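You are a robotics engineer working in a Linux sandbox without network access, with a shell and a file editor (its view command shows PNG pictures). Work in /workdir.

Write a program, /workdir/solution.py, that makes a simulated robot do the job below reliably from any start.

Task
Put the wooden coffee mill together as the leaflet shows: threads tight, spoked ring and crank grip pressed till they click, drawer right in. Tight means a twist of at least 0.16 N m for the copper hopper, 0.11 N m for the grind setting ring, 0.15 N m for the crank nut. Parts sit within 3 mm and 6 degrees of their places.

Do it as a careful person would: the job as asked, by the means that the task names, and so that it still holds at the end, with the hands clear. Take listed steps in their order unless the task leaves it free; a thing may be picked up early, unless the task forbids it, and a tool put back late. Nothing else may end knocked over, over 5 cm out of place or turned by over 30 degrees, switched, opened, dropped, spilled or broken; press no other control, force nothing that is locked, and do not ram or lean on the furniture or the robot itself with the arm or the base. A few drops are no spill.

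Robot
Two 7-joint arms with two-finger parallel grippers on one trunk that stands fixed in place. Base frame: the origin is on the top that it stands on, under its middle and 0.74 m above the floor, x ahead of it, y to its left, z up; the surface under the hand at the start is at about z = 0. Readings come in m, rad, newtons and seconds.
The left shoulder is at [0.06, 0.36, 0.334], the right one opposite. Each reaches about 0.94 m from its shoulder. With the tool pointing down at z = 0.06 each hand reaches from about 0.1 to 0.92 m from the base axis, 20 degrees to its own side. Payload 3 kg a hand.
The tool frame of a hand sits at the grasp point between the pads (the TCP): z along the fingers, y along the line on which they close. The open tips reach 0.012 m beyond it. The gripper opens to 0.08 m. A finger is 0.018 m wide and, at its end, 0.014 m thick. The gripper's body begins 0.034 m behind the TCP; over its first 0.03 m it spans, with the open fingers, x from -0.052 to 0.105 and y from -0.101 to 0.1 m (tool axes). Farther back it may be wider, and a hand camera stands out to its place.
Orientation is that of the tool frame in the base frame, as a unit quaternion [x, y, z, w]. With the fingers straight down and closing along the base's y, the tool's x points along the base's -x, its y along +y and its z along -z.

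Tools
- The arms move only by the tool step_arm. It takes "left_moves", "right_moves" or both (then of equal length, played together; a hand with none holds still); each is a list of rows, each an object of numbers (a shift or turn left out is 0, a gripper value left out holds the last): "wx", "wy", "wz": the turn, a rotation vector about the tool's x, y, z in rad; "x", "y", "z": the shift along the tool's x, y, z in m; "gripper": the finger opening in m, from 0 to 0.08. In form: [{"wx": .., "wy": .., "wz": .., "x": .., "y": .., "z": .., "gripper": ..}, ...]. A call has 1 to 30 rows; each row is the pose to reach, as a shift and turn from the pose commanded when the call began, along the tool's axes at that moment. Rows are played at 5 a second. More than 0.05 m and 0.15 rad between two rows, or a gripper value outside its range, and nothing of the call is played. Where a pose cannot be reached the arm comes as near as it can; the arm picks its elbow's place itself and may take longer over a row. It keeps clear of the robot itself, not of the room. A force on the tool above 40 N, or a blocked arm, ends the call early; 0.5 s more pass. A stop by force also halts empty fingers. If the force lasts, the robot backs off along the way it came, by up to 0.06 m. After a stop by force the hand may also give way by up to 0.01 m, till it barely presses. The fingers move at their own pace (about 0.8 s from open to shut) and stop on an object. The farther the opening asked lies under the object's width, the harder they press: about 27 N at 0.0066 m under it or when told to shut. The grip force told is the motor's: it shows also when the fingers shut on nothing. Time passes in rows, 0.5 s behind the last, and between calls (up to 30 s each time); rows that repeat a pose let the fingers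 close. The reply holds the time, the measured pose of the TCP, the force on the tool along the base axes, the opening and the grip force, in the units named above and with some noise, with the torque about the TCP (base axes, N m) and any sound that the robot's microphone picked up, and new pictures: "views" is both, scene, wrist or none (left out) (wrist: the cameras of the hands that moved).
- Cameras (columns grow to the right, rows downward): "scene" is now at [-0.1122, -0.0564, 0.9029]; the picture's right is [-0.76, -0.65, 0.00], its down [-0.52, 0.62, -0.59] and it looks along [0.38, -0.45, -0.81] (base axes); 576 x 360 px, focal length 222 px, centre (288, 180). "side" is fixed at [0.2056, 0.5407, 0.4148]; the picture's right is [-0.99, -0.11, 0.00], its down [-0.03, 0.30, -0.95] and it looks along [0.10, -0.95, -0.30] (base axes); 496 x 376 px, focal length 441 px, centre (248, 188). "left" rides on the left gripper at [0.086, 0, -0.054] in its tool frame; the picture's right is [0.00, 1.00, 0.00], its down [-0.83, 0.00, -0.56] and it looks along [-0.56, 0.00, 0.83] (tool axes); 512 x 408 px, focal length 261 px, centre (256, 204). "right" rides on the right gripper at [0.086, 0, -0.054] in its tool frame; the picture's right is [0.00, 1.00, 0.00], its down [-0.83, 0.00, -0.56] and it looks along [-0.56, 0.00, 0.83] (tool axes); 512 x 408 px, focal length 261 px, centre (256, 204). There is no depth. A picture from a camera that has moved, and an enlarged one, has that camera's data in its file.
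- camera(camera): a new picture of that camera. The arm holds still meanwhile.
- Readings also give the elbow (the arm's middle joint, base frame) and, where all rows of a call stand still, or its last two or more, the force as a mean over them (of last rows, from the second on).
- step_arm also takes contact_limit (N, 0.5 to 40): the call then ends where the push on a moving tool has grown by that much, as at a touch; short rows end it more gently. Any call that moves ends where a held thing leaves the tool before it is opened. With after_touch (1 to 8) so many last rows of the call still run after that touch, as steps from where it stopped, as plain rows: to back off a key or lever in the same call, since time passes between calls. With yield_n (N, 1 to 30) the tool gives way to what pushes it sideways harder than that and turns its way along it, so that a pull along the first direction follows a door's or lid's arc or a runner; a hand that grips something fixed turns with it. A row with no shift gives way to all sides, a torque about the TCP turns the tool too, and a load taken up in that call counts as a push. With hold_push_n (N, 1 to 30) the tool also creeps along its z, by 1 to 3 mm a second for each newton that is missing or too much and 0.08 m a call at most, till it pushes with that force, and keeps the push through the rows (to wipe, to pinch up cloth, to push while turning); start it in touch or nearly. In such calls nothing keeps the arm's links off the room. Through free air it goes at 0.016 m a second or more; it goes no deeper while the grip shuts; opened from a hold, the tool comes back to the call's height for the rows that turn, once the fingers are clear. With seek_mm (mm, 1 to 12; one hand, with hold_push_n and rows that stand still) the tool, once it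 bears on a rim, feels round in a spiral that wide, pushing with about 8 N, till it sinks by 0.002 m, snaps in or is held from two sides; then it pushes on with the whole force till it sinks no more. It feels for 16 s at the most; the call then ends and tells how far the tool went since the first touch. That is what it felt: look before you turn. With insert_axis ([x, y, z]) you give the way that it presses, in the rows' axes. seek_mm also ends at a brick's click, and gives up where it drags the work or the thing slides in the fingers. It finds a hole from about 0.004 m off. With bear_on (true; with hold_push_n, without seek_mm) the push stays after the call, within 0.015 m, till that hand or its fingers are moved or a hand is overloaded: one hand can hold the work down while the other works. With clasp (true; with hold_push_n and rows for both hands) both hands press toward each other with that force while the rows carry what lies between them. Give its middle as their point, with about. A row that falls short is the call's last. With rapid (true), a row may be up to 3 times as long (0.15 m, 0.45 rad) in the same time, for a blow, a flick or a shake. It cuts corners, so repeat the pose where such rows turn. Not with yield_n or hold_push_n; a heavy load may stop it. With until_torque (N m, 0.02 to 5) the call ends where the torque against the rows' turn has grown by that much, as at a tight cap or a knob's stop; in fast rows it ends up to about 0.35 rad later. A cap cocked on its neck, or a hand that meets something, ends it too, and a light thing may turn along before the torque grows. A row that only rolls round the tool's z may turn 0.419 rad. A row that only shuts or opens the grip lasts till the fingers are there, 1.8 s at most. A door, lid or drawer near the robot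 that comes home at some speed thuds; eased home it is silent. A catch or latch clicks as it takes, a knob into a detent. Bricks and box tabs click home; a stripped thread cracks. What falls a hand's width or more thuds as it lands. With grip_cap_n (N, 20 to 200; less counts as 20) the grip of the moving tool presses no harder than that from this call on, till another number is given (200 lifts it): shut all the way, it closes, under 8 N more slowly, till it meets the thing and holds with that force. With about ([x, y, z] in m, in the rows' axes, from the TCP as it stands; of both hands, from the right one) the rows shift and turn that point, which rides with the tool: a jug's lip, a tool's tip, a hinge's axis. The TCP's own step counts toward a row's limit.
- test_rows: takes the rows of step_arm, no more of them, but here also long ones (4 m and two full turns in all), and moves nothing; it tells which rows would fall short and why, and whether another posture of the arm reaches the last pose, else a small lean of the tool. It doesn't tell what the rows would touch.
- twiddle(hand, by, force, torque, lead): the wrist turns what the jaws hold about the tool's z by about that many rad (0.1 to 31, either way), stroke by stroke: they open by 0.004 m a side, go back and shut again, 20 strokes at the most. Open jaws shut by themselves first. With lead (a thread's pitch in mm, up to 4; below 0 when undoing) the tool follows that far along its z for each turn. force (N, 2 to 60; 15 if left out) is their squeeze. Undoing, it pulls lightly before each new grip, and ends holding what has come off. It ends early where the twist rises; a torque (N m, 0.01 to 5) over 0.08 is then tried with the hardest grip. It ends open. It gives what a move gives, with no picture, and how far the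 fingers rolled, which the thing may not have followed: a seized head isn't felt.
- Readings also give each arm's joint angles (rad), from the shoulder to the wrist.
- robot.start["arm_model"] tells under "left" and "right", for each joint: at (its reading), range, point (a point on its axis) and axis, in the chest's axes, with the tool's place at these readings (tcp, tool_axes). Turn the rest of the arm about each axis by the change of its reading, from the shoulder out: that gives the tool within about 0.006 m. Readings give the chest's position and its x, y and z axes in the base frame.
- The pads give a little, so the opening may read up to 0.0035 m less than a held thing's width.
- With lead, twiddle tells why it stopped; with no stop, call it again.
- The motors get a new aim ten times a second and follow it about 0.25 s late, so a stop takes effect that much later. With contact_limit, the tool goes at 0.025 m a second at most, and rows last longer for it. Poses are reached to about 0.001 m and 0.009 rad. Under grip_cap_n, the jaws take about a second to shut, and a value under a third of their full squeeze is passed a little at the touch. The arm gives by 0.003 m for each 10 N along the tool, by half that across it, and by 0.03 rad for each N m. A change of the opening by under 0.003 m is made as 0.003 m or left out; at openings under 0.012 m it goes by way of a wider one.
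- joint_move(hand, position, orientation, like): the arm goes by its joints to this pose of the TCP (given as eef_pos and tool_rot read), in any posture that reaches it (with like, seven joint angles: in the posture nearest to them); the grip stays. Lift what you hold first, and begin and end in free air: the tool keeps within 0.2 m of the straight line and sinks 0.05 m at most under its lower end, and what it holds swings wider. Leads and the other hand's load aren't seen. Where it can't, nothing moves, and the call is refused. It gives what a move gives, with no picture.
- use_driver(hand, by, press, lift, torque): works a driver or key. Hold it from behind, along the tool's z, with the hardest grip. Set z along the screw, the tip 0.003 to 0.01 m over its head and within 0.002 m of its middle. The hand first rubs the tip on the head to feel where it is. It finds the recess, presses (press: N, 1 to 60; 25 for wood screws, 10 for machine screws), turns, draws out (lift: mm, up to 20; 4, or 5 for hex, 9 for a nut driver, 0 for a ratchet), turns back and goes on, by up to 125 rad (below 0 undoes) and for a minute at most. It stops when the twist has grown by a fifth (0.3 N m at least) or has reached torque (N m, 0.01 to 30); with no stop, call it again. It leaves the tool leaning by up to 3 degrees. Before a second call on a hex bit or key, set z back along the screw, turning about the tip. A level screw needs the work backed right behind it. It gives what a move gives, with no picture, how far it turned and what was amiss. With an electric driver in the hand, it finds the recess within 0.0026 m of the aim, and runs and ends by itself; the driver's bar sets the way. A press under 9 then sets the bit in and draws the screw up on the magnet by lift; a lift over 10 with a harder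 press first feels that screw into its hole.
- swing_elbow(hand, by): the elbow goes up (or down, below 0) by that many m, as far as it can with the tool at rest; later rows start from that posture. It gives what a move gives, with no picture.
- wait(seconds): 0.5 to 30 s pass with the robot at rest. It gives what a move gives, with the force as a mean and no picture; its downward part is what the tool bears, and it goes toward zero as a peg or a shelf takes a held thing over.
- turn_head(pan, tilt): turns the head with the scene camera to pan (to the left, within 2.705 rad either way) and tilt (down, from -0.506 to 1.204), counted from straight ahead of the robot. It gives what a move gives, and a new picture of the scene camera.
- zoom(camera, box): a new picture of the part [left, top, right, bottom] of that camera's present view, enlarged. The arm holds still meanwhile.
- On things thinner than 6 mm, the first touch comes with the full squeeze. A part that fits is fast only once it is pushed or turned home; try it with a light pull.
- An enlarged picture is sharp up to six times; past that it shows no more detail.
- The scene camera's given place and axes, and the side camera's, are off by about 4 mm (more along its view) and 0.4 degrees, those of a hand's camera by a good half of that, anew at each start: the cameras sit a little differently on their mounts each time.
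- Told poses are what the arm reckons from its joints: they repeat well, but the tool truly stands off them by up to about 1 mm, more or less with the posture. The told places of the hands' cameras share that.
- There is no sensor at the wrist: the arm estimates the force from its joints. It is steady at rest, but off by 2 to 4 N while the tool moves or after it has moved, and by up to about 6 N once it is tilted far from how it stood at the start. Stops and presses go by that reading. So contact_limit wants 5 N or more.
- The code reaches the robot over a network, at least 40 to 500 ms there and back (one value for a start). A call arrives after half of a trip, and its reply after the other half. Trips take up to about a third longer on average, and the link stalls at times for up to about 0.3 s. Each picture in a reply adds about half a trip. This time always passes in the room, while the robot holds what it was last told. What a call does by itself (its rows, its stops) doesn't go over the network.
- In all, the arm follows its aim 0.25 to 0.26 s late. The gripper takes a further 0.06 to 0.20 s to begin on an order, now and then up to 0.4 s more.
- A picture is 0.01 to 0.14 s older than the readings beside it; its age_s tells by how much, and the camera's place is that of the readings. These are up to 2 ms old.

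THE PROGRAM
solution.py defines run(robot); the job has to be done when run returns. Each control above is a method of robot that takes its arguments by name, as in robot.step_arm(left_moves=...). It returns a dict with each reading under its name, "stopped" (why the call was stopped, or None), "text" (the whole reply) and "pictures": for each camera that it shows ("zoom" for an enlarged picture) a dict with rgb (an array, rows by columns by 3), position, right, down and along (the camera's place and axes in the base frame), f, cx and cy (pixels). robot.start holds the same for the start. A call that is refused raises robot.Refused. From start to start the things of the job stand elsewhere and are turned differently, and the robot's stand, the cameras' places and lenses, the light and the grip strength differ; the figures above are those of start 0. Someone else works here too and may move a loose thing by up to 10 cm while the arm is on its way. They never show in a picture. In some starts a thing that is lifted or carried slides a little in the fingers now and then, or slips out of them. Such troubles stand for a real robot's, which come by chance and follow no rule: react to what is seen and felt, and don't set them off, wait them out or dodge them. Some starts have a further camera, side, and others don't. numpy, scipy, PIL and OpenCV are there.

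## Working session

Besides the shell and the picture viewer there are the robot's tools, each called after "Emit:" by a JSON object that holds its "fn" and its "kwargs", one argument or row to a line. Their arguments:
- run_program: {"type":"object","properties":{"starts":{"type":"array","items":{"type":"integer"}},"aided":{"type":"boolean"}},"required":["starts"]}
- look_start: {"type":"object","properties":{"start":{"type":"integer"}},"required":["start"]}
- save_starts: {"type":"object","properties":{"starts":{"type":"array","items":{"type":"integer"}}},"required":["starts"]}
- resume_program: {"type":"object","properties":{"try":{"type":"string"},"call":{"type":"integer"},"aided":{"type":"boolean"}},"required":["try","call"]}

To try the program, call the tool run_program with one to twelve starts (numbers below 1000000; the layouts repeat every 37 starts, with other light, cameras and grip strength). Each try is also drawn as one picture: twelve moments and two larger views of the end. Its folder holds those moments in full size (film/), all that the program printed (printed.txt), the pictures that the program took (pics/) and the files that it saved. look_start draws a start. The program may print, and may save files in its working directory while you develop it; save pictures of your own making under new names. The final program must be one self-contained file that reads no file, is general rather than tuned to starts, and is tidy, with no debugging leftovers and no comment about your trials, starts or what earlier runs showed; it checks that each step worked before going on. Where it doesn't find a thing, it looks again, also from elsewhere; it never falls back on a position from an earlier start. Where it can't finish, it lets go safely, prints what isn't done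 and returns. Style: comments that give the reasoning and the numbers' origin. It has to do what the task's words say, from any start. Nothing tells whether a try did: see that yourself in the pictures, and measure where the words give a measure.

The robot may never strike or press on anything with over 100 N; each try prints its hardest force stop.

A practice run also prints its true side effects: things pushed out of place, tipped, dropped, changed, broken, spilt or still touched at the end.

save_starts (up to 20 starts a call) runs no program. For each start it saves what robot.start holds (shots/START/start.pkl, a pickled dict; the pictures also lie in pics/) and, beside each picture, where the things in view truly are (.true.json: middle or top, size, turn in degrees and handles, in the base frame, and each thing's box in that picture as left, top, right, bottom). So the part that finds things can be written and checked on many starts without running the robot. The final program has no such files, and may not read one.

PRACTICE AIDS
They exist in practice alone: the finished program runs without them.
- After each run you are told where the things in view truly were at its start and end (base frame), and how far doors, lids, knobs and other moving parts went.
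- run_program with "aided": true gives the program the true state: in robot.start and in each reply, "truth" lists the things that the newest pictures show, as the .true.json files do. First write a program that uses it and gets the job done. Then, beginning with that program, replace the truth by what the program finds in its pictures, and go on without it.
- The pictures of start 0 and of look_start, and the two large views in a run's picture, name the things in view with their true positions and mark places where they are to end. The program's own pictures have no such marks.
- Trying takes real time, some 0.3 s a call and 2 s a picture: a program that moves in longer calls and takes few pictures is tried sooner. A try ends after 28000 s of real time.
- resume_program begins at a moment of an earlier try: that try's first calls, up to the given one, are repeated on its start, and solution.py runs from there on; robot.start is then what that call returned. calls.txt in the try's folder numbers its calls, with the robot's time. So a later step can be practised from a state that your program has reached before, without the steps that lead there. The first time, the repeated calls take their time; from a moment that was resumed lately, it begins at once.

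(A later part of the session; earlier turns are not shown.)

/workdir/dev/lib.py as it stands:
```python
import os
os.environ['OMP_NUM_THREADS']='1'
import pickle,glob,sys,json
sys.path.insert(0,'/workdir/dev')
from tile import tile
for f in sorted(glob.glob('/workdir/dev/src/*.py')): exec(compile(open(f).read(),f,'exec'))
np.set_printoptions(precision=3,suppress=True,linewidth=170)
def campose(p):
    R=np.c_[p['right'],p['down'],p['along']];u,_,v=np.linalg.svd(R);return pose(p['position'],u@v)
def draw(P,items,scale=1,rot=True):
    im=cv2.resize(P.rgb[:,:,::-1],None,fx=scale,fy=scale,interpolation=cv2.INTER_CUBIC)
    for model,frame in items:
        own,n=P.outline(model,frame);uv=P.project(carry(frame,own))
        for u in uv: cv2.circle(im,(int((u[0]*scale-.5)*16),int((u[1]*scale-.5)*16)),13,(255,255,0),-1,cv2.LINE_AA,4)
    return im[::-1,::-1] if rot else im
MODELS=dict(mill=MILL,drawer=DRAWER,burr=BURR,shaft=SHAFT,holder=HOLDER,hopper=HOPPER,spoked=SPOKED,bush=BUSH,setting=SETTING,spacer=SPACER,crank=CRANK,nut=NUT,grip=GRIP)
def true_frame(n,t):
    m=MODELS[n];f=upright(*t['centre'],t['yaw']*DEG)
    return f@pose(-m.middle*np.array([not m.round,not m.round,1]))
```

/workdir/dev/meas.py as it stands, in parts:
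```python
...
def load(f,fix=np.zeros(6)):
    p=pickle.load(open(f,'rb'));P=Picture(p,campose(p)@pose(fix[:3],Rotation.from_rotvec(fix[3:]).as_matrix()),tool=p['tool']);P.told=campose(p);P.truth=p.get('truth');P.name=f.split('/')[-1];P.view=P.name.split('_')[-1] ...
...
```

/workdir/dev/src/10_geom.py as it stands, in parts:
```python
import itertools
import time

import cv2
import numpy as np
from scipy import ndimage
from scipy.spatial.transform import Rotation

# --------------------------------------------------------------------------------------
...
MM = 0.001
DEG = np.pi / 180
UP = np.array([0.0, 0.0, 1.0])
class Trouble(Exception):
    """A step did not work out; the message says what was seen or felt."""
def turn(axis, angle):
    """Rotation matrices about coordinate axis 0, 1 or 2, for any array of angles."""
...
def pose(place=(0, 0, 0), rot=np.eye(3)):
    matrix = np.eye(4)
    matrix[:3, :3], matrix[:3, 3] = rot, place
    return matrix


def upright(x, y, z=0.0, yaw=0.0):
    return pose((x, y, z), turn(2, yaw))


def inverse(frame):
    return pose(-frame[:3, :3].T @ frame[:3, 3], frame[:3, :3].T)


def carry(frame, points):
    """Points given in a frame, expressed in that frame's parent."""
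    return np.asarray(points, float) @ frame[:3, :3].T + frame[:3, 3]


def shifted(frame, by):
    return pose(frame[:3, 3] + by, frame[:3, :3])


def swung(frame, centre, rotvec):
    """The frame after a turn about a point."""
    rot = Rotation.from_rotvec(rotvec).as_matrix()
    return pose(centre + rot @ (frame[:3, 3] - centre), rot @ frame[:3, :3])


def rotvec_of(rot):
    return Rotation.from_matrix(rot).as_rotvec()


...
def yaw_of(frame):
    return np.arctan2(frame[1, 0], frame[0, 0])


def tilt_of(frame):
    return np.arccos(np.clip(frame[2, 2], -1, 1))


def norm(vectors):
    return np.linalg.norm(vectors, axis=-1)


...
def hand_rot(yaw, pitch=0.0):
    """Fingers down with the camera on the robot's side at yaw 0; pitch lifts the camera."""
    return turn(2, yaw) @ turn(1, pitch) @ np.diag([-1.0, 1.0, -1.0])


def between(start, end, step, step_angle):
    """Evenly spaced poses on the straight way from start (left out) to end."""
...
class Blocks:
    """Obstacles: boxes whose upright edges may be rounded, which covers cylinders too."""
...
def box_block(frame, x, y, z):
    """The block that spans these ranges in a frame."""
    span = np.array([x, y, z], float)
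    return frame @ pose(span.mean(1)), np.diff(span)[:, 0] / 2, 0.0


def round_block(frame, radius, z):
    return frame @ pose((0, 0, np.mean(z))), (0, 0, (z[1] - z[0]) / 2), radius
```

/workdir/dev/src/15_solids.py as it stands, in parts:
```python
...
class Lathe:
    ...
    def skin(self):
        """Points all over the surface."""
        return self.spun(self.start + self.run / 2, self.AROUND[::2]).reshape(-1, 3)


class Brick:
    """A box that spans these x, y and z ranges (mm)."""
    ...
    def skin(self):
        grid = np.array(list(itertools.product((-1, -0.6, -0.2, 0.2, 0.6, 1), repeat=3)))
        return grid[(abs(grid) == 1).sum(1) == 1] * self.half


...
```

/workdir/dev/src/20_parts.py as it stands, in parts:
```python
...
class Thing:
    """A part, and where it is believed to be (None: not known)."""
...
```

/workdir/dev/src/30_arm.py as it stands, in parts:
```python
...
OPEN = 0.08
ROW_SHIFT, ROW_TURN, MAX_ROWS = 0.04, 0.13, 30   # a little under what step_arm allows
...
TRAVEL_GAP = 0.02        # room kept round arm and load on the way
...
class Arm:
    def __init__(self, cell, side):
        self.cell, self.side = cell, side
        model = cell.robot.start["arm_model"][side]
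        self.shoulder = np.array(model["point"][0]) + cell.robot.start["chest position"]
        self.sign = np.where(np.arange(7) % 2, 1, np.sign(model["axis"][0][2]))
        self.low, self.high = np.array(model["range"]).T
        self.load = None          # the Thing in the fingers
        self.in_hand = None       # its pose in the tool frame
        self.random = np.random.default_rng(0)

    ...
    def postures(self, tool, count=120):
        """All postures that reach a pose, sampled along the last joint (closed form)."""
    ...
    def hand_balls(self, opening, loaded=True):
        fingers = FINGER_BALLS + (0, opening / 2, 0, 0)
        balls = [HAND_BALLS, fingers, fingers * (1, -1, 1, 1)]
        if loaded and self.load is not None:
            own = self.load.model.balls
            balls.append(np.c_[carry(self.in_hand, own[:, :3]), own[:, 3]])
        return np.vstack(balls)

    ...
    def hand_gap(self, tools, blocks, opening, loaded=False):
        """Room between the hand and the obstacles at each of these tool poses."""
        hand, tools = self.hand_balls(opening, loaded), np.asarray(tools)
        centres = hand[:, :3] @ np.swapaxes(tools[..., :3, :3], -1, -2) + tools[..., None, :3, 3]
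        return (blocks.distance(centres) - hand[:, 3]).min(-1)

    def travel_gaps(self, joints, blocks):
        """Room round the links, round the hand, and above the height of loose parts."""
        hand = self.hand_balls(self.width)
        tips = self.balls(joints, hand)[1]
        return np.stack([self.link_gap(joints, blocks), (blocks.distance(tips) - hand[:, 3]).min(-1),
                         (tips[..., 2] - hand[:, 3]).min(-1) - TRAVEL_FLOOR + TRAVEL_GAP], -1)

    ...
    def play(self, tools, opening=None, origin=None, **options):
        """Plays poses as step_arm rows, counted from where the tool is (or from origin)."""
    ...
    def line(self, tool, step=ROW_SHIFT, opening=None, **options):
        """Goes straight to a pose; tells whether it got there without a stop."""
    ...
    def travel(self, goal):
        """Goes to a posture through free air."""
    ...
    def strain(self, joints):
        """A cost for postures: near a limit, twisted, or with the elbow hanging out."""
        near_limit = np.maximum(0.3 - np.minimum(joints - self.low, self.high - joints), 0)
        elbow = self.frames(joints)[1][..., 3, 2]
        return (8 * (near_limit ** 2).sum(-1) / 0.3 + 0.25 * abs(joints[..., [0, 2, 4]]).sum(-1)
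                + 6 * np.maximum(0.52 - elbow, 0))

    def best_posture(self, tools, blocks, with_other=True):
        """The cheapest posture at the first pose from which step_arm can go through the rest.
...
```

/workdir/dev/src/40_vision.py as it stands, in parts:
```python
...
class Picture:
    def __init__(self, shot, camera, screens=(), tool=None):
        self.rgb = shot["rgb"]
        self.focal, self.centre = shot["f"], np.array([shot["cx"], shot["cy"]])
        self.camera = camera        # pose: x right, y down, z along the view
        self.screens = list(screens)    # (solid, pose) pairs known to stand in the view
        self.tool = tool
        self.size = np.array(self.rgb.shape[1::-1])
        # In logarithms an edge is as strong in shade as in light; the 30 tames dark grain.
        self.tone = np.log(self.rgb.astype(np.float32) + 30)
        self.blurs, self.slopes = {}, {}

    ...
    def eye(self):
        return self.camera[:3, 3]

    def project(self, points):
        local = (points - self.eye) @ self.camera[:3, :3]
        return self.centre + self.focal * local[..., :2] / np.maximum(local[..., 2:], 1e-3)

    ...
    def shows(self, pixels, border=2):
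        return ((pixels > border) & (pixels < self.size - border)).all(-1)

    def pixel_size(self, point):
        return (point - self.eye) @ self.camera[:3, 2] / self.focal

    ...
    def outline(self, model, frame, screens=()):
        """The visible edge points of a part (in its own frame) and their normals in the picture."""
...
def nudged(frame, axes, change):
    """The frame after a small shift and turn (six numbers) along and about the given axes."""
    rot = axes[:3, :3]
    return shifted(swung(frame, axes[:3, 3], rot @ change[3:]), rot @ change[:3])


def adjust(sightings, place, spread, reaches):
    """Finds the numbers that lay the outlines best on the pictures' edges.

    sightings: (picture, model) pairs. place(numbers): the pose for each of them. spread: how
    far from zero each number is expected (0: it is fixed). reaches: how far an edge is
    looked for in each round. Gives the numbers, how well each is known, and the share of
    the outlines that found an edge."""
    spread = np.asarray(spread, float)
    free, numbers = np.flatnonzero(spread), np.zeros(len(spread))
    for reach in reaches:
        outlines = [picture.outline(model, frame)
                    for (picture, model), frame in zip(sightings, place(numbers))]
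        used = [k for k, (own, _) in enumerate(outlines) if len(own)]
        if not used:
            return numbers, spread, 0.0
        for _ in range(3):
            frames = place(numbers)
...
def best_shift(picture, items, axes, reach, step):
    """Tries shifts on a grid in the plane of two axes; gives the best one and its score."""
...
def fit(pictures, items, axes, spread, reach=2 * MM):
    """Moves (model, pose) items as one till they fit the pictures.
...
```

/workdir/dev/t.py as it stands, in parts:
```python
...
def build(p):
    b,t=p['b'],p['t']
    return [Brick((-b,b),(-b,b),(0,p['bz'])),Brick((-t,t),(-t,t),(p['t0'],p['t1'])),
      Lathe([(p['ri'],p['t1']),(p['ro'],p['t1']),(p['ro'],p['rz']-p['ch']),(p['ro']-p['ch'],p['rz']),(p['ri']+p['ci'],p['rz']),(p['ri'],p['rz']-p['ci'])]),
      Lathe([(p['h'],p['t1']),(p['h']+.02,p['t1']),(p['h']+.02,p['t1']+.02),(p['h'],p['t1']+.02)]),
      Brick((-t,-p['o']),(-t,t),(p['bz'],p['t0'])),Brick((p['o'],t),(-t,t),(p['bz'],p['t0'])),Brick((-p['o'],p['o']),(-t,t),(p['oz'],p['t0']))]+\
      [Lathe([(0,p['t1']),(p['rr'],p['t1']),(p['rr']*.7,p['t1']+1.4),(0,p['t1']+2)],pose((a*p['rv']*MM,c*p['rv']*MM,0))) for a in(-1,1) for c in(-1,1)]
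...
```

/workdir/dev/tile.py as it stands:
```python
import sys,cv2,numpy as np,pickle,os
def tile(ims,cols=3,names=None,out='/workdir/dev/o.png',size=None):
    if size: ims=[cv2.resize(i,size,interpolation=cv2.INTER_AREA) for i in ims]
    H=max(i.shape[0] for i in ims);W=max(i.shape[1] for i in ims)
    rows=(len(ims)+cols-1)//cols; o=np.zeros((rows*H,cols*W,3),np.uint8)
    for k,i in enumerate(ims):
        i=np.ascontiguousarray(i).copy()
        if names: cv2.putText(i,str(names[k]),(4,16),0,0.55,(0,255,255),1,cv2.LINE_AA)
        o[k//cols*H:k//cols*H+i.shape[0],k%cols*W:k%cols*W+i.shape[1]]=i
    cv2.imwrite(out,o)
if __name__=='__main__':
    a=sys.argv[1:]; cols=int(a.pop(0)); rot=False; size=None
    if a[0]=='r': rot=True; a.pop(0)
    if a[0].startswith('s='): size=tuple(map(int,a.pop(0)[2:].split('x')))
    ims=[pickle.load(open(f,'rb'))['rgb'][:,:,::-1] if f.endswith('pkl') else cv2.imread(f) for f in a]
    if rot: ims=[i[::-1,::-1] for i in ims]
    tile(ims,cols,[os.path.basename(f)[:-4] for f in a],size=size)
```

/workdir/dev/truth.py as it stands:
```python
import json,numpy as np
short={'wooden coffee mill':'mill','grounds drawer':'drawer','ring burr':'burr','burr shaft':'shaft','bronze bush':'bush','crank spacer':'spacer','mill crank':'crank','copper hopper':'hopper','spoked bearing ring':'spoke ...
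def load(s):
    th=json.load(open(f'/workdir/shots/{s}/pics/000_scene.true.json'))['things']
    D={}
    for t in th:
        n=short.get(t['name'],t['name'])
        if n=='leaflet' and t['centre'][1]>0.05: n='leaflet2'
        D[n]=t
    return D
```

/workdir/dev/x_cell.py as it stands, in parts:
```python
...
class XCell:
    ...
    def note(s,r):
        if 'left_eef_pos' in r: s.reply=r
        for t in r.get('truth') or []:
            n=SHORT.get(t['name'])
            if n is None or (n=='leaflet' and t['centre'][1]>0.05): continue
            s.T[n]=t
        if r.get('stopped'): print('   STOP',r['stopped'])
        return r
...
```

View /workdir/dev/o.png

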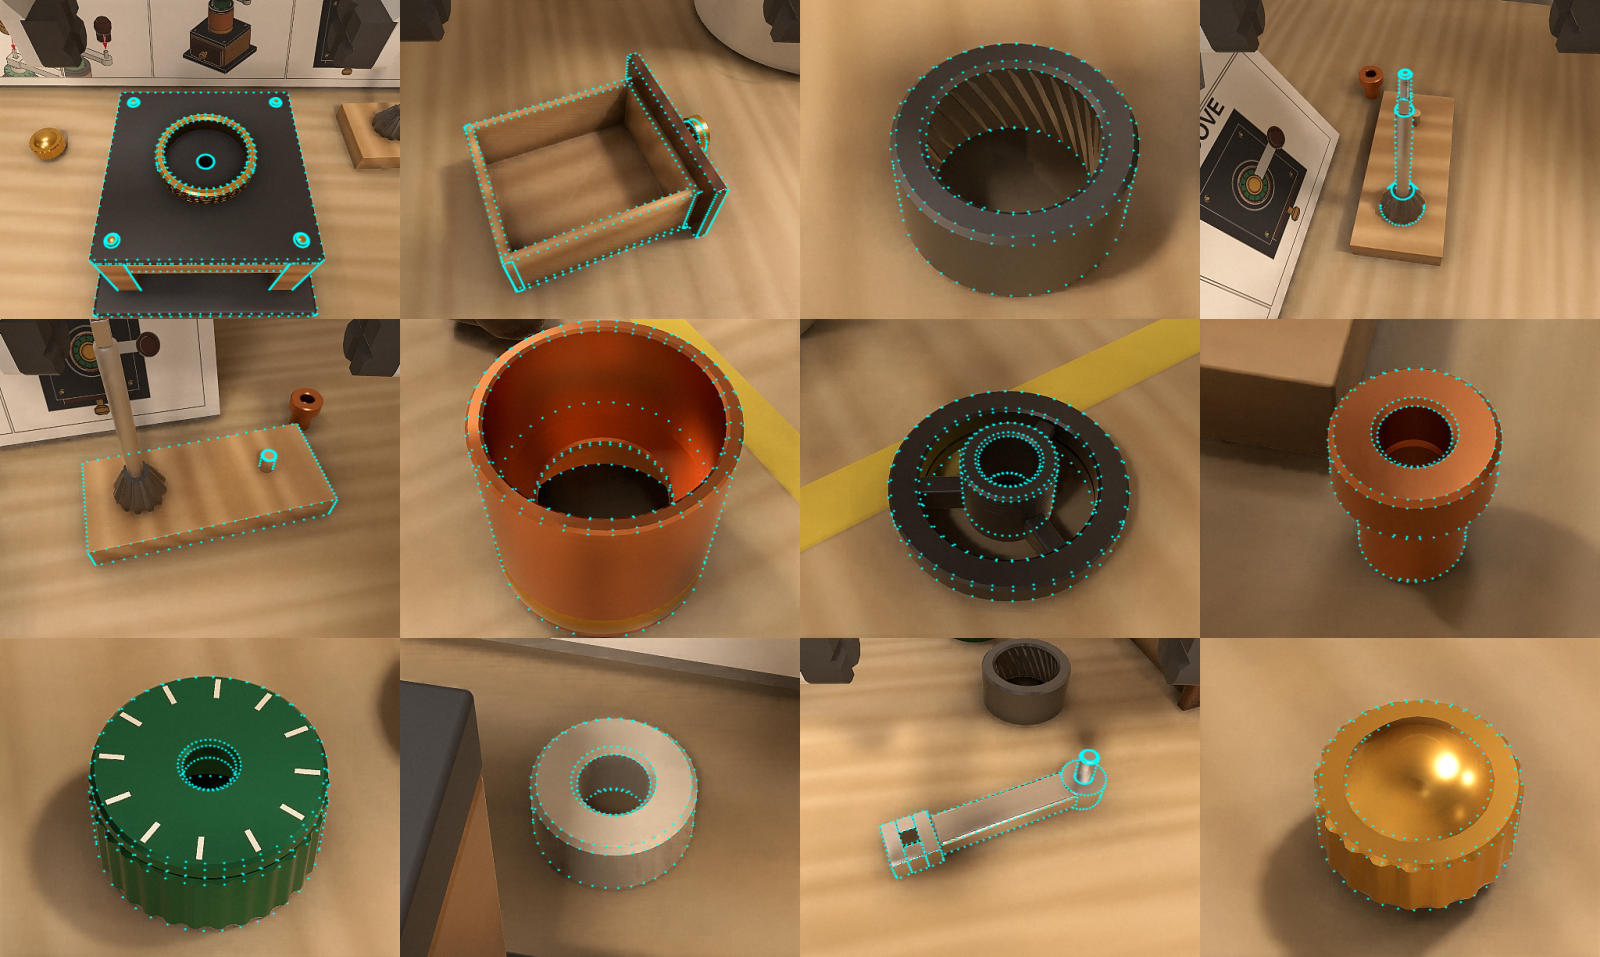

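```bash
cd /workdir; cat > dev/src/50_cell.py <<'EOF'


# --------------------------------------------------------------------------------------
# The cell: the robot, its hand cameras, and what is known of the room.
# --------------------------------------------------------------------------------------
# What a finger hides, with y counted from its pad's face: the pad and the knuckle.
FINGER_SCREENS = [Brick((-9.5, 9.5), (-0.5, 15), (-9, 12.5)), Brick((-11, 11), (2, 28), (-40, -8))]
# A hand camera is off by a good half of 4 mm and 0.4 degrees.
CAMERA_SPREAD = [2.5 * MM] * 3 + [0.25 * DEG] * 3
ARM_ERROR = 0.7 * MM        # the tool stands off its told place by up to 1 mm
GOOD_FIT = 0.55             # share of an outline that has to lie on edges; right fits give 0.7 up


def told_camera(shot):
    u, _, v = np.linalg.svd(np.c_[shot["right"], shot["down"], shot["along"]])
    return pose(shot["position"], u @ v)


class Cell:
    def __init__(self, robot):
        self.robot, self.reply = robot, robot.start
        self.arms = self.left, self.right = Arm(self, "left"), Arm(self, "right")
        self.things = {model: Thing(model) for model in (
            MILL, HOLDER, DRAWER, BURR, SHAFT, HOPPER, SPOKED, BUSH, SETTING, SPACER, CRANK, NUT, GRIP)}
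        self.mill = self.things[MILL]
        self.fitted = {self.mill: np.eye(4)}      # what is on the mill, with its pose there
        self.lens = {arm: robot.start["pictures"][arm.side] for arm in self.arms}
        self.mount = {arm: inverse(arm.tool) @ told_camera(self.lens[arm]) for arm in self.arms}
        self.mount_error = {}
        self.fixtures = []

    def call(self, name, **arguments):
        reply = getattr(self.robot, name)(**arguments)
        if "left_eef_pos" in reply:
            self.reply = reply
        return reply

    def standing(self, without=()):
        """The things whose place is known and which are in no hand."""
        return [thing for thing in self.things.values() if thing.frame is not None
                and thing not in without and all(thing is not arm.load for arm in self.arms)]

    def blocks(self, without=(), table=True):
        blocks = [box_block(np.eye(4), (-1, 2), (-2, 2), (-1, 0))] if table else []
        for thing in self.standing(without):
            blocks += thing.model.blocks(thing.frame)
        return Blocks(blocks + self.fixtures)

    def set_mill(self, frame):
        for thing, on_mill in self.fitted.items():
            thing.frame = frame @ on_mill

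    def assembly(self):
        return [(thing.model, thing.frame) for thing in self.fitted]

    # ---- hand cameras ----
    def look(self, arm, point, size):
        """An enlarged picture from a hand camera that spans size round a point."""
        error = self.mount_error.get(arm, np.eye(4))
        whole = Picture(self.lens[arm], arm.tool @ self.mount[arm] @ error)
        half = whole.size / 2 * np.clip(size / whole.pixel_size(point) / whole.size[1], 1 / 6, 1)
        middle = np.clip(whole.project(point), half, whole.size - half)
        box = np.r_[middle - half, middle + half].round().astype(int).tolist()
        shot = self.call("zoom", camera=arm.side, box=box)["pictures"]["zoom"]
        tool = told_camera(shot) @ inverse(self.mount[arm])
        fingers = [(solid, tool @ upright(0, 0, 0, side) @ pose((0, arm.width / 2, 0)))
                   for solid in FINGER_SCREENS for side in (0, np.pi)]
        return Picture(shot, told_camera(shot) @ error, fingers, tool)

    def screen(self, picture, subjects, arm):
        """Lets the other things hide what lies behind them in a picture."""
        others = [(thing.model, thing.frame) for thing in self.standing(subjects)]
        if arm.load is not None and arm.load not in subjects:
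            others.append((arm.load.model, picture.tool @ arm.in_hand))
        picture.screens = picture.fingers + [
            (solid, frame) for model, frame in others for solid in model.solids
            if picture.shows(picture.project(carry(frame, model.skin))).any()]

    def calibrate(self, arm):
        """Finds how the camera truly sits on the hand, from three looks at the mill.

        Only the last joint turns between them, so the arm's own error stays the same."""
        top, blocks = carry(self.mill.frame, (0, 0, MILL.height)), self.blocks()
        outward = np.arctan2(*(top - arm.shoulder)[1::-1])
        views = []
        for lean in (0, -0.35, 0.35, -0.6, 0.6):
            # The camera's axis meets the tool's 73 mm beyond the fingers; a little farther is safer.
            joints = arm.postures(pose(top, hand_rot(outward, lean)) @ pose((0, 0, -0.095)))
            joints = joints[np.argsort(arm.strain(joints))][:40:4]
            rolled = np.repeat(joints[:, None], 9, 1)
            rolled[..., 6] = np.linspace(-2, 2, 9)
            clear = [arm.travel_gaps(way, blocks).min() > TRAVEL_GAP for way in rolled]
            if any(clear):
                views = rolled[np.argmax(clear), ::4]
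                break
        if not len(views):
            raise Trouble(f"the {arm.side} hand cannot get above the mill")
        pictures, seen = [], []
        for joints in views if arm.joints[6] < 0 else views[::-1]:
            arm.travel(joints)
            pictures.append(self.look(arm, top, 0.17))
            self.screen(pictures[-1], self.fitted, arm)
            seen.append(self.search(pictures[-1], self.assembly(), 0.012, 6 * DEG))
        mill = self.mill.frame

        def place(numbers):
            back = inverse(nudged(np.eye(4), np.eye(4), numbers[:6]))
            return [picture.camera @ back @ inverse(picture.camera) @ nudged(mill, mill, numbers[6:])
                    for picture in pictures]

        # The first guess comes from the three single fits, the last from all edges together.
        spread = np.r_[CAMERA_SPREAD, 0.02, 0.02, ARM_ERROR, 0, 0, 0.2]
        marks = MILL.skin[::20]

        def misses(scaled):
            return np.r_[np.ravel([picture.project(carry(frame, marks)) - picture.project(carry(change @ mill, marks))
                                   for picture, frame, (change, _) in zip(pictures, place(scaled * spread), seen)]), scaled]

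        guess = least_squares(misses, np.zeros(12)).x * spread
        numbers, _, share = adjust([(picture, MILL) for picture in pictures], place, spread,
                                   (1.2 * MM, 0.6 * MM, 0.4 * MM), guess)
        if share < GOOD_FIT:
            raise Trouble(f"the {arm.side} camera does not show the mill where it should be")
        self.mount_error[arm] = nudged(np.eye(4), np.eye(4), numbers[:6])
        self.set_mill(nudged(mill, mill, numbers[6:]))

    def search(self, picture, items, reach, yaw_reach):
        """Finds items that stand up to reach off on the table, and are turned by up to yaw_reach."""
        model, frame = items[0]
        middle = carry(frame, model.middle)
        step = np.clip(reach / 12, 0.8 * MM, 2.5 * MM)
        turns = int(yaw_reach * model.size / 2 / (1.5 * step))
        tries = []
        for yaw in np.linspace(-yaw_reach, yaw_reach, 2 * turns + 1) if turns else [0.0]:
            change = swung(np.eye(4), middle, yaw * UP)
            shift, score = best_shift(picture, [(m, change @ f) for m, f in items], np.eye(3)[:2], reach, step)
            tries.append((score, shifted(change, shift)))
        coarse = max(tries, key=lambda found: found[0])[1]
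        fine, share = fit([picture], [(m, coarse @ f) for m, f in items], pose(carry(coarse, middle)),
                          [3 * MM, 3 * MM, ARM_ERROR, 0, 0, min(yaw_reach, 0.1)], max(1.5 * step, 1.5 * MM))
        return fine @ coarse, share
EOF
python3 - <<'EOF'
s=open('/workdir/dev/src/40_vision.py').read()
s=s.replace("def adjust(sightings, place, spread, reaches):","def adjust(sightings, place, spread, reaches, guess=0.0):").replace("free, numbers = np.flatnonzero(spread), np.zeros(len(spread))","free, numbers = np.flatnonzero(spread), np.zeros(len(spread)) + guess")
s=s.replace("""screens=(), tool=None):""","""fingers=(), tool=None):""").replace("""        self.screens = list(screens)    # (solid, pose) pairs known to stand in the view
""","""        self.fingers = list(fingers)
        self.screens = list(fingers)    # (solid, pose) pairs known to stand in the view
""")
open('/workdir/dev/src/40_vision.py','w').write(s)
s=open('/workdir/dev/src/10_geom.py').read()
s=s.replace("from scipy import ndimage\n","from scipy import ndimage\nfrom scipy.optimize import least_squares\n")
open('/workdir/dev/src/10_geom.py','w').write(s)
EOF
cat runs/008_start19/calls.txt | head -5; python3 - <<'EOF'
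import pickle
s=pickle.load(open('/workdir/shots/19/start.pkl','rb'))
print(s.keys()); print(s['text'][-900:])
for k,p in s['pictures'].items(): print(k,{a:b for a,b in p.items() if a!='rgb'})
EOF
```

```text
1 2.4 s joint_move
2 5.8 s joint_move
3 6.1 s zoom
4 6.7 s zoom
5 9.7 s joint_move
dict_keys(['stopped', 'text', 't', 'left_eef_pos', 'left_tool_rot', 'left_wrist_force', 'left_wrist_torque', 'left_width', 'left_finger_force', 'left_joint angles', 'left_elbow', 'right_eef_pos', 'right_tool_rot', 'right_wrist_force', 'right_wrist_torque', 'right_width', 'right_finger_force', 'right_joint angles', 'right_elbow', 'chest position', 'chest axes', 'head pan, tilt', 'pictures', 'arm_model'])
t: 0.0
left_eef_pos: [0.5858, 0.0277, 0.2904]
left_tool_rot: [0.0, 1.0, 0.0, 0.0]
left_wrist_force: [0.0, 0.0, 0.0]
left_wrist_torque: [0.0, 0.0, 0.0]
left_width: 0.0801
left_finger_force: 0.0
left_joint angles: [0.494, 0.258, 0.075, 1.838, -0.023, 1.045, 0.578]
left_elbow: [0.198, 0.2791, 0.6179]
right_eef_pos: [0.3672, -0.316, 0.3119]
right_tool_rot: [0.0, 1.0, 0.001, 0.0]
right_wrist_force: [0.0, 0.0, 0.0]
right_wrist_torque: [0.0, 0.0, 0.0]
right_width: 0.0801
right_finger_force: 0.0
right_joint angles: [0.051, -0.761, 0.087, 2.801, 0.07, 1.101, 0.082]
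right_elbow: [-0.0979, -0.3612, 0.6199]
chest position: [0.0001, -0.0001, 0.334]
chest axes: [[1.0, 0.0004, 0.0], [-0.0004, 1.0, 0.0], [0.0, 0.0, 1.0]]
head pan, tilt: [-0.126, 1.112]
scene {'position': array([-0.0977, -0.008 ,  0.8913]), 'right': array([-0.1253, -0.9921,  0.    ]), 'down': array([-0.8894,  0.1123, -0.4431]), 'along': array([ 0.4396, -0.0555, -0.8965]), 'f': 215.2, 'cx': 288.0, 'cy': 180.0, 'age_s': 0.053}
right {'position': array([ 0.2813, -0.317 ,  0.367 ]), 'right': array([2.0e-04, 1.0e+00, 2.7e-03]), 'down': array([ 0.8273, -0.0018,  0.5617]), 'along': array([ 0.5617,  0.002 , -0.8273]), 'f': 261.3, 'cx': 256.0, 'cy': 204.0, 'age_s': 0.042}
left {'position': array([0.4994, 0.0293, 0.3448]), 'right': array([1.e-04, 1.e+00, 3.e-04]), 'down': array([ 8.270e-01, -2.000e-04,  5.621e-01]), 'along': array([ 5.621e-01,  2.000e-04, -8.270e-01]), 'f': 261.3, 'cx': 256.0, 'cy': 204.0, 'age_s': 0.039}
side {'position': array([0.3095, 0.7702, 0.3188]), 'right': array([-0.9996, -0.0273,  0.    ]), 'down': array([-0.005 ,  0.1824, -0.9832]), 'along': array([ 0.0268, -0.9828, -0.1825]), 'f': 516.5, 'cx': 248.0, 'cy': 188.0, 'age_s': 0.061}
```

```bash
cd /workdir; cat > dev/src/60_handling.py <<'EOF'


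# --------------------------------------------------------------------------------------
# Taking parts and setting them down.
# --------------------------------------------------------------------------------------
PAD = np.array([(x, 0, z) for x in np.linspace(-9, 9, 7) for z in np.linspace(-8, 12, 11)]) * MM
YAWS = np.arange(0, 360, 20) * DEG
HAND_GAP = 2.5 * MM         # least room between the hand and a thing beside it
LIFT = 0.08                 # from this height above its grasp the camera has a part in the middle
TOUCH = 7.0                 # N; the force reading is off by up to 4 N on the move


class Hold:
    """One way to grasp a part: the tool's pose in the part's frame, and the width there."""

    def __init__(self, tool, width, cost=0.0, spare=7 * MM):
        self.tool, self.width, self.cost = tool, width, cost
        self.opening = min(width + 2 * spare, OPEN)


def holds(width, band, pitches, at=(0, 0), yaws=(0,), cost=0.0, **more):
    """Holds whose pads reach down to the foot of a band of heights (mm) and bear on it at a place."""
    found = []
    for yaw, (rank, pitch) in itertools.product(yaws, enumerate(pitches)):
        rot = hand_rot(yaw * DEG, pitch * DEG)
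        pad = PAD @ rot.T
        height = band[0] * MM - pad[:, 2].min()
        bearing = pad[pad[:, 2] + height <= band[1] * MM].mean(0)
        place = np.r_[np.array(at) * MM - bearing[:2], height]
        found.append(Hold(pose(place, rot), width * MM, cost + 0.4 * rank, **more))
    return found


def way_down(tool, rise):
    return [shifted(tool, rise * UP), tool]


class Hands:
    def __init__(self, cell):
        self.cell = cell

    # ---- planning ----
    def best_way(self, arm, ways, opening, without=()):
        """The cheapest of several ways (lists of tool poses): (cost, first posture, way), or None."""
        beside, everything = self.cell.blocks(without, table=False), self.cell.blocks()
        found = []
        for way in ways:
            tools = way[:1] + [tool for a, b in zip(way, way[1:]) for tool in between(a, b, 0.012, 0.2)]
            gap = arm.hand_gap(tools, beside, opening).min()
            if gap > HAND_GAP and arm.lowest(tools, opening) > 0:
                posture = arm.best_posture(way, everything, with_other=False)
                if posture:
                    found.append((posture[0] + 100 * max(0.012 - gap, 0), posture[1], way))
        return min(found, key=lambda option: option[0], default=None)

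    def grasp_ways(self, thing, hold):
        spins = YAWS if thing.model.round or thing.model is SHAFT else [0]
        return [way_down(thing.frame @ upright(0, 0, 0, spin) @ hold.tool, LIFT) for spin in spins]

    def plan(self, thing, options, work, arms=None):
        """Chooses the arm and hold with which a part can be taken and brought where it goes.

        work(hold, grasp) gives the ways that would do the job with the tool at that grasp."""
        best = None
        for hold, arm in itertools.product(sorted(options, key=lambda h: h.cost), arms or self.cell.arms[::-1]):
            if best and best.cost < hold.cost + 2.0:
                break
            take = self.best_way(arm, self.grasp_ways(thing, hold), hold.opening, [thing])
            if take and (best is None or hold.cost + take[0] < best.cost):
                in_hand = inverse(take[2][-1]) @ thing.frame
                bring = self.best_way(arm, work(inverse(in_hand)), hold.opening, [thing])
                if bring and (best is None or hold.cost + take[0] + bring[0] < best.cost):
                    best = SimpleNamespace(cost=hold.cost + take[0] + bring[0], arm=arm, hold=hold,
                                           in_hand=in_hand, posture=take[1], way=take[2], work=work)
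        return best

    # ---- moving ----
    def park(self, arm):
        """Puts a hand high up and to its own side, where it is out of the other's way."""
        side = 0.40 if arm is self.cell.left else max(-0.55, self.cell.wall + 0.17)
        tools = [pose((x, side, z), hand_rot(0)) for x, z in ((0.36, 0.45), (0.42, 0.40))]
        if norm(arm.tool[:3, 3] - [tool[:3, 3] for tool in tools]).min() > 0.02:
            arm.travel(self.best_way(arm, [[tool] for tool in tools], OPEN)[1])

    def go(self, arm, posture, tool):
        """Brings an arm to the beginning of a way, with the other arm parked."""
        self.park(arm.other)
        arm.travel(posture)

    def feel(self, arm, goal, slow=0.0, limit=TOUCH):
        """Goes straight to a pose, ending at a touch; gives how far it stayed short.

        A stop comes a quarter of a second late, so the last stretch is done in short rows."""
        start = arm.tool
        far = norm(goal[:3, 3] - start[:3, 3])
        tools = []
        if far > slow + 2 * MM:
            start = pose(goal[:3, 3] + (start - goal)[:3, 3] * slow / far, goal[:3, :3])
            tools = between(arm.tool, start, 0.01, 0.05)
        tools += between(start, goal, 1.5 * MM, 0.05)
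        for k in range(0, len(tools), MAX_ROWS):
            if arm.play(tools[k:k + MAX_ROWS], contact_limit=limit)["stopped"]:
                break
        return norm(goal[:3, 3] - arm.tool[:3, 3])

    # ---- taking ----
    def locate(self, thing, arm, reach=0.015):
        """Places a part anew from where the hand is; tells whether it is there."""
        cell = self.cell
        picture = cell.look(arm, thing.middle, thing.model.size + 2 * reach)
        group = [thing, cell.things[HOLDER]] if thing.model is SHAFT else [thing]
        cell.screen(picture, group, arm)
        turns = 0 if thing.model.round and tilt_of(thing.frame) < 0.3 else 12 * DEG
        change, share = cell.search(picture, [(t.model, t.frame) for t in group], reach, turns)
        if share > GOOD_FIT:
            for member in group:
                member.frame = change @ member.frame
        return share > GOOD_FIT

    def take(self, thing, plan):
        arm, hold = plan.arm, plan.hold
        arm.fingers(hold.opening)
        self.go(arm, plan.posture, plan.way[0])
        if not self.locate(thing, arm):
            raise Trouble(f"the {thing} is not where it was")
        grasp = thing.frame @ inverse(plan.in_hand)
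        arm.line(shifted(grasp, max(thing.model.high[2] + 0.03 - grasp[2, 3], 0.04) * UP))
        if self.feel(arm, grasp) > 2 * MM:
            raise Trouble(f"the hand met something on its way to the {thing}")
        arm.fingers(0)
        if not -4 * MM < arm.width - hold.width < 2 * MM:
            raise Trouble(f"the fingers did not close on the {thing}")
        arm.load, arm.in_hand, arm.hold = thing, inverse(arm.tool) @ thing.frame, hold
        # The fingers push the part to their middle.
        arm.in_hand[1, 3] = plan.in_hand[1, 3]
        arm.line(shifted(arm.tool, LIFT * UP), 0.015)

    def see_load(self, arm):
        """Looks how the part truly sits in the fingers."""
        cell, model = self.cell, arm.load.model
        picture = cell.look(arm, carry(arm.tool @ arm.in_hand, model.middle), model.size + 0.012)
        cell.screen(picture, [arm.load], arm)
        picture.screens = picture.fingers
        frame = picture.tool @ arm.in_hand
        shift, _ = best_shift(picture, [(model, frame)], picture.tool[:3, :1].T, 4 * MM, 0.5 * MM)
        change, share = fit([picture], [(model, shifted(frame, shift))], picture.tool,
                            [2 * MM, 0.4 * MM, 0.7 * MM, 0.5 * DEG, 2 * DEG, 0.5 * DEG], 1.2 * MM)
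        if share < GOOD_FIT:
            raise Trouble(f"the {arm.load} does not sit in the fingers as it was taken")
        arm.in_hand = inverse(picture.tool) @ change @ shifted(frame, shift)

    def see_mill(self, arm):
        cell = self.cell
        picture = cell.look(arm, carry(cell.mill.frame, (0, 0, 0.08)), 0.18)
        cell.screen(picture, cell.fitted, arm)
        change, share = cell.search(picture, cell.assembly(), 0.006, 3 * DEG)
        if share < GOOD_FIT:
            raise Trouble("the mill is not where it was")
        cell.set_mill(change @ cell.mill.frame)

    def bring(self, arm, work):
        """Carries the load to the beginning of the best way that does the work; gives that way."""
        found = self.best_way(arm, work(inverse(arm.in_hand)), arm.hold.opening)
        if found is None:
            raise Trouble(f"no way to bring the {arm.load}")
        self.go(arm, found[1], found[2][0])
        return found[2]

    def let_go(self, arm):
        thing = arm.load
        thing.frame = arm.tool @ arm.in_hand
        arm.fingers(arm.hold.opening)
        arm.load = None
EOF
python3 - <<'EOF'
s=open('/workdir/dev/src/30_arm.py').read()
s=s.replace('''    def travel_gaps(''','''    def lowest(self, tools, opening):
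        """The height of the hand's lowest point over these tool poses."""
        hand, tools = self.hand_balls(opening, False), np.asarray(tools)
        return (tools[:, 2, :3] @ hand[:, :3].T + tools[:, 2, 3:] - hand[:, 3]).min()

    def travel_gaps(''')
s=s.replace('''        self.random =''','''        self.hold = None          # how it was taken
        self.random =''')
open('/workdir/dev/src/30_arm.py','w').write(s)
s=open('/workdir/dev/src/10_geom.py').read()
s=s.replace("import time\n","from types import SimpleNamespace\n")
open('/workdir/dev/src/10_geom.py','w').write(s)
s=open('/workdir/dev/lib.py').read()
s=s.replace("import pickle,glob,sys,json","import pickle,glob,sys,json,time")
open('/workdir/dev/lib.py','w').write(s)
EOF
cat > dev/hooks.py <<'EOF'


# ======================= development hooks (not part of the final program) =======================
import pickle,time,traceback,os
np.set_printoptions(precision=2,suppress=True,linewidth=170)
SHORT={'wooden coffee mill':MILL,'grounds drawer':DRAWER,'ring burr':BURR,'burr shaft':SHAFT,'bronze bush':BUSH,'crank spacer':SPACER,'mill crank':CRANK,'copper hopper':HOPPER,'spoked bearing ring':SPOKED,'grind setting ring':SETTING,'crank nut':NUT,'crank grip':GRIP,'shaft holder':HOLDER,'leaflet':'leaflet'}
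DEV=SimpleNamespace(n=0,pic=0,truth={},verbose=True,t0=time.time())
def true_frame(m,t):
    f=upright(*t['centre'],t['yaw']*DEG)
    return f@pose(-m.middle*np.array([not m.round,not m.round,1]))
def note_truth(r):
    for t in r.get('truth') or []:
        m=SHORT.get(t['name'])
        if m is None or (m=='leaflet' and t['centre'][1]>0.05): continue
        DEV.truth[m]=t
def say(*a): print(f'[{DEV.n}]',*a,flush=True)
def extra_text(r):
    keep=[l for l in r['text'].split('\n') if l and not l.startswith(('t:','left_','right_','chest','head pan','truth','picture','Picture'))]
    return ' / '.join(keep)[:420]
_call=Cell.call
def call(self,name,**kw):
    try: r=_call(self,name,**kw)
    except self.robot.Refused as e:
        say('REFUSED',name,e); raise
    DEV.n+=1; note_truth(r)
    side=kw.get('hand') or('left' if 'left_moves' in kw else 'right')
    opts={k:v for k,v in kw.items() if not k.endswith('_moves') and k not in('hand','position','orientation','like')}
    if name in('zoom','camera'): return r
    x=extra_text(r)
    if x or r['stopped'] or(DEV.verbose and opts):
        say(name,side[0],opts,np.array(r[side+'_eef_pos'])*1e3,'F',r[side+'_wrist_force'],'T',r[side+'_wrist_torque'],'w %.1f'%(r[side+'_width']*1e3),'|',x)
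    return r
Cell.call=call
def overlay(P,items,tag):
    im=P.rgb[:,:,::-1].copy()
    for model,frame in items:
        own,n=P.outline(model,frame)
        for u in P.project(carry(frame,own)): cv2.circle(im,(int((u[0]-.5)*16),int((u[1]-.5)*16)),12,(255,255,0),-1,cv2.LINE_AA,4)
    im=np.ascontiguousarray(im[::-1,::-1] if P.tool is not None else im); cv2.putText(im,tag,(4,400),0,.5,(0,255,255),1,cv2.LINE_AA)
    DEV.pic+=1; cv2.imwrite(f'fit{DEV.pic:03d}_c{DEV.n}.jpg',im)
    pickle.dump(dict(rgb=P.rgb,f=P.focal,cx=P.centre[0],cy=P.centre[1],camera=P.camera,tool=P.tool,items=[(m.name,f) for m,f in items],fingers=[f for _,f in P.fingers]),open(f'fit{DEV.pic:03d}.pkl','wb'))
_fit=fit
def fit(pictures,items,axes,spread,*a,**k):
    change,share=_fit(pictures,items,axes,spread,*a,**k)
    overlay(pictures[0],[(m,change@f) for m,f in items],f'{items[0][0].name} {share:.2f}')
    f=change@items[0][1]
    say(f'  fit{DEV.pic:03d}',items[0][0].name,len(items),'at',f[:3,3]*1e3,'yaw %.1f tilt %.1f share %.2f'%(yaw_of(f)/DEG,tilt_of(f)/DEG,share))
    return change,share
_cal=Cell.calibrate
def calibrate(self,arm):
    _cal(self,arm); e=self.mount_error[arm]; say('calibrated',arm.side,e[:3,3]*1e3,rotvec_of(e[:3,:3])*1e3,'mill',self.mill.frame[:3,3]*1e3,yaw_of(self.mill.frame)/DEG)
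Cell.calibrate=calibrate
_see=Hands.see_load
def see_load(self,arm,*a,**k):
    b=arm.in_hand; r=_see(self,arm,*a,**k); d=arm.in_hand@inverse(b); say('  in hand moved',d[:3,3]*1e3,rotvec_of(d[:3,:3])/DEG,'origin',arm.in_hand[:3,3]*1e3); return r
Hands.see_load=see_load
_plan=Hands.plan
def plan(self,thing,*a,**k):
    t=time.time();p=_plan(self,thing,*a,**k)
    say('plan',thing,p and(p.arm.side,'cost %.1f pitch %.0f'%(p.cost,np.arcsin(p.way[-1][2,0])/DEG)),'%.1fs'%(time.time()-t)); return p
Hands.plan=plan
def from_truth(cell,line):
    note_truth(cell.robot.start); I=np.eye(4); L=line; cell.wall=L-.71
    for m,t in DEV.truth.items():
        if m!='leaflet': cell.things[m].frame=true_frame(m,t)
    b=[box_block(I,(-1,1.5),(-2,L-.71),(-1,2)),box_block(I,(.15,.8),(L+.03,L+.9),(0,.075)),box_block(I,(.4,.8),(L+.2,L+.9),(0,.16)),round_block(I,.055,(0,.2)),box_block(I,(-.2,.02),(-.05,.05),(0,1))]
    for y in(-.36,.36): b+=[round_block(pose((.06,y,0)),.075,(0,.27)),box_block(pose((.06,y,0)),(-.16,.05),(-.095,.095),(0,.1))]
    t=DEV.truth['leaflet']
    for f in(upright(.624,L+.268,0,-np.pi/2),upright(*t['centre'][:2],0,t['yaw']*DEG)):
        b.append(box_block(f@pose((0,-.0965,0),turn(0,-.52)),(-.21,.21),(0,.2),(-.02,.31)))
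    cell.fixtures=b
def tr(*ms):
    for m in ms: t=DEV.truth.get(m); say('  truth',m.name,t and(t['centre'],t['yaw'],t['tilt'],t['foot_top_z']))
def save_state(cell,name):
    pickle.dump(dict(frames={m.name:t.frame for m,t in cell.things.items()},fitted={t.model.name:f for t,f in cell.fitted.items()},err={a.side:e for a,e in cell.mount_error.items()},fix=cell.fixtures,wall=cell.wall,
        mount={a.side:m for a,m in cell.mount.items()},n=DEV.n,load={a.side:(a.load and a.load.model.name,a.in_hand,a.hold and (a.hold.tool,a.hold.width)) for a in cell.arms}),open(name+'.state','wb')); say('saved',name)
EOF
cat > dev/x4.py <<'EOF'
def run(robot):
    c=Cell(robot); from_truth(c,-0.033); h=Hands(c); T=c.things
    try:
        h.park(c.left); c.calibrate(c.right); h.park(c.right); c.calibrate(c.left); tr(MILL)
        save_state(c,'cal')
        # drawer
        th=T[DRAWER]; seat=pose((0,-.020,.0095))
        opts=holds(74,(12,34),(0,15,30),at=(0,-20),yaws=(-90,))+holds(74,(12,34),(0,-15,-30),at=(0,-20),yaws=(90,))
        def work(G):
            m=c.mill.frame
            return [[m@pose((0,-.120,.09))@G,m@pose((0,-.120,.0125))@G,m@pose((0,-.060,.0125))@G]]
        p=h.plan(th,opts,work); h.take(th,p); a=p.arm; way=h.bring(a,work)
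        a.line(shifted(way[1],.01*UP)); h.see_load(a); h.see_mill(a); tr(DRAWER)
        way=work(inverse(a.in_hand))[0]; a.line(way[1]); say('short',h.feel(a,way[2]))
        say('short',h.feel(a,shifted(way[2],-.003*UP),.003)); h.let_go(a); a.line(shifted(a.tool,.08*UP)); h.locate(th,a); tr(DRAWER,MILL)
        a.fingers(0)
        ways=[[c.mill.frame@pose(q,hand_rot(y*DEG,pt*DEG)) for q in((0,-.14,.11),(0,-.14,.033),(0,-.084,.033))] for y,pt in((90,-20),(-90,20),(90,0))]
        cost,q,way=h.best_way(a,ways,0,[th]); h.go(a,q,way[0]); a.line(way[1]); say('short',h.feel(a,way[2],.012))
        a.line(shifted(way[1],.06*UP)); th.frame=c.mill.frame@seat; h.locate(th,a); tr(DRAWER,MILL); c.fitted[th]=seat
        save_state(c,'drawer')
        for m,z,opts,rise in((BURR,70,holds(42,(11,19),(0,20,-20,35,-35)),.025),(SHAFT,56,holds(8,(84,104),(0,20,-20)),.05)):
            th=T[m]; seat=pose((0,0,z*MM))
            work=lambda G:[way_down(c.mill.frame@seat@upright(0,0,0,y)@G,rise) for y in(YAWS if m.round else np.arange(4)*np.pi/2)]
            p=h.plan(th,opts,work); h.take(th,p); a=p.arm; G=inverse(a.in_hand); way=h.bring(a,work); spin=inverse(c.mill.frame@seat)@way[-1]@inverse(G)
            h.see_load(a); h.see_mill(a); tr(m)
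            goal=c.mill.frame@seat@spin@inverse(a.in_hand); a.line(shifted(goal,(rise-.005)*UP)); say('short',h.feel(a,shifted(goal,-.003*UP),.022))
            h.let_go(a); a.line(shifted(a.tool,.07*UP)); th.frame=c.mill.frame@seat; c.fitted[th]=seat; h.locate(th,a) if m.round else h.see_mill(a); tr(m,MILL)
            save_state(c,m.name.replace(' ','_'))
    except Exception: traceback.print_exc(file=__import__('sys').stdout)
EOF
cat > dev/build.sh <<'EOF'
#!/bin/sh
# build.sh            -> final program;  build.sh FILE... -> development build with hooks and the given files
cd /workdir
if [ $# -eq 0 ]; then cat dev/src/*.py > solution.py; else cat dev/src/*.py dev/hooks.py "$@" > solution.py; fi
python3 -m py_compile solution.py && rm -rf __pycache__
EOF
chmod +x dev/build.sh; dev/build.sh dev/x4.py; python3 -c "
import sys; sys.path.insert(0,'dev')
from truth import *
for s in range(37):
    T=load(s); print(s,[round(t['centre'][1]-.083,3) for n,t in T.items() if 'filter' in n][:1],end=' ')
"
```

```text
0 [-0.033] 1 [0.167] 2 [-0.033] 3 [0.167] 4 [0.167] 5 [-0.133] 6 [0.117] 7 [] 8 [0.167] 9 [0.117] 10 [0.117] 11 [-0.033] 12 [0.067] 13 [-0.133] 14 [0.167] 15 [0.167] 16 [0.167] 17 [0.067] 18 [0.067] 19 [0.167] 20 [0.067] 21 [0.167] 22 [0.167] 23 [0.117] 24 [0.167] 25 [0.167] 26 [0.167] 27 [0.167] 28 [0.167] 29 [-0.033] 30 [0.167] 31 [0.167] 32 [0.067] 33 [0.067] 34 [0.167] 35 [0.117] 36 [0.167] 
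```

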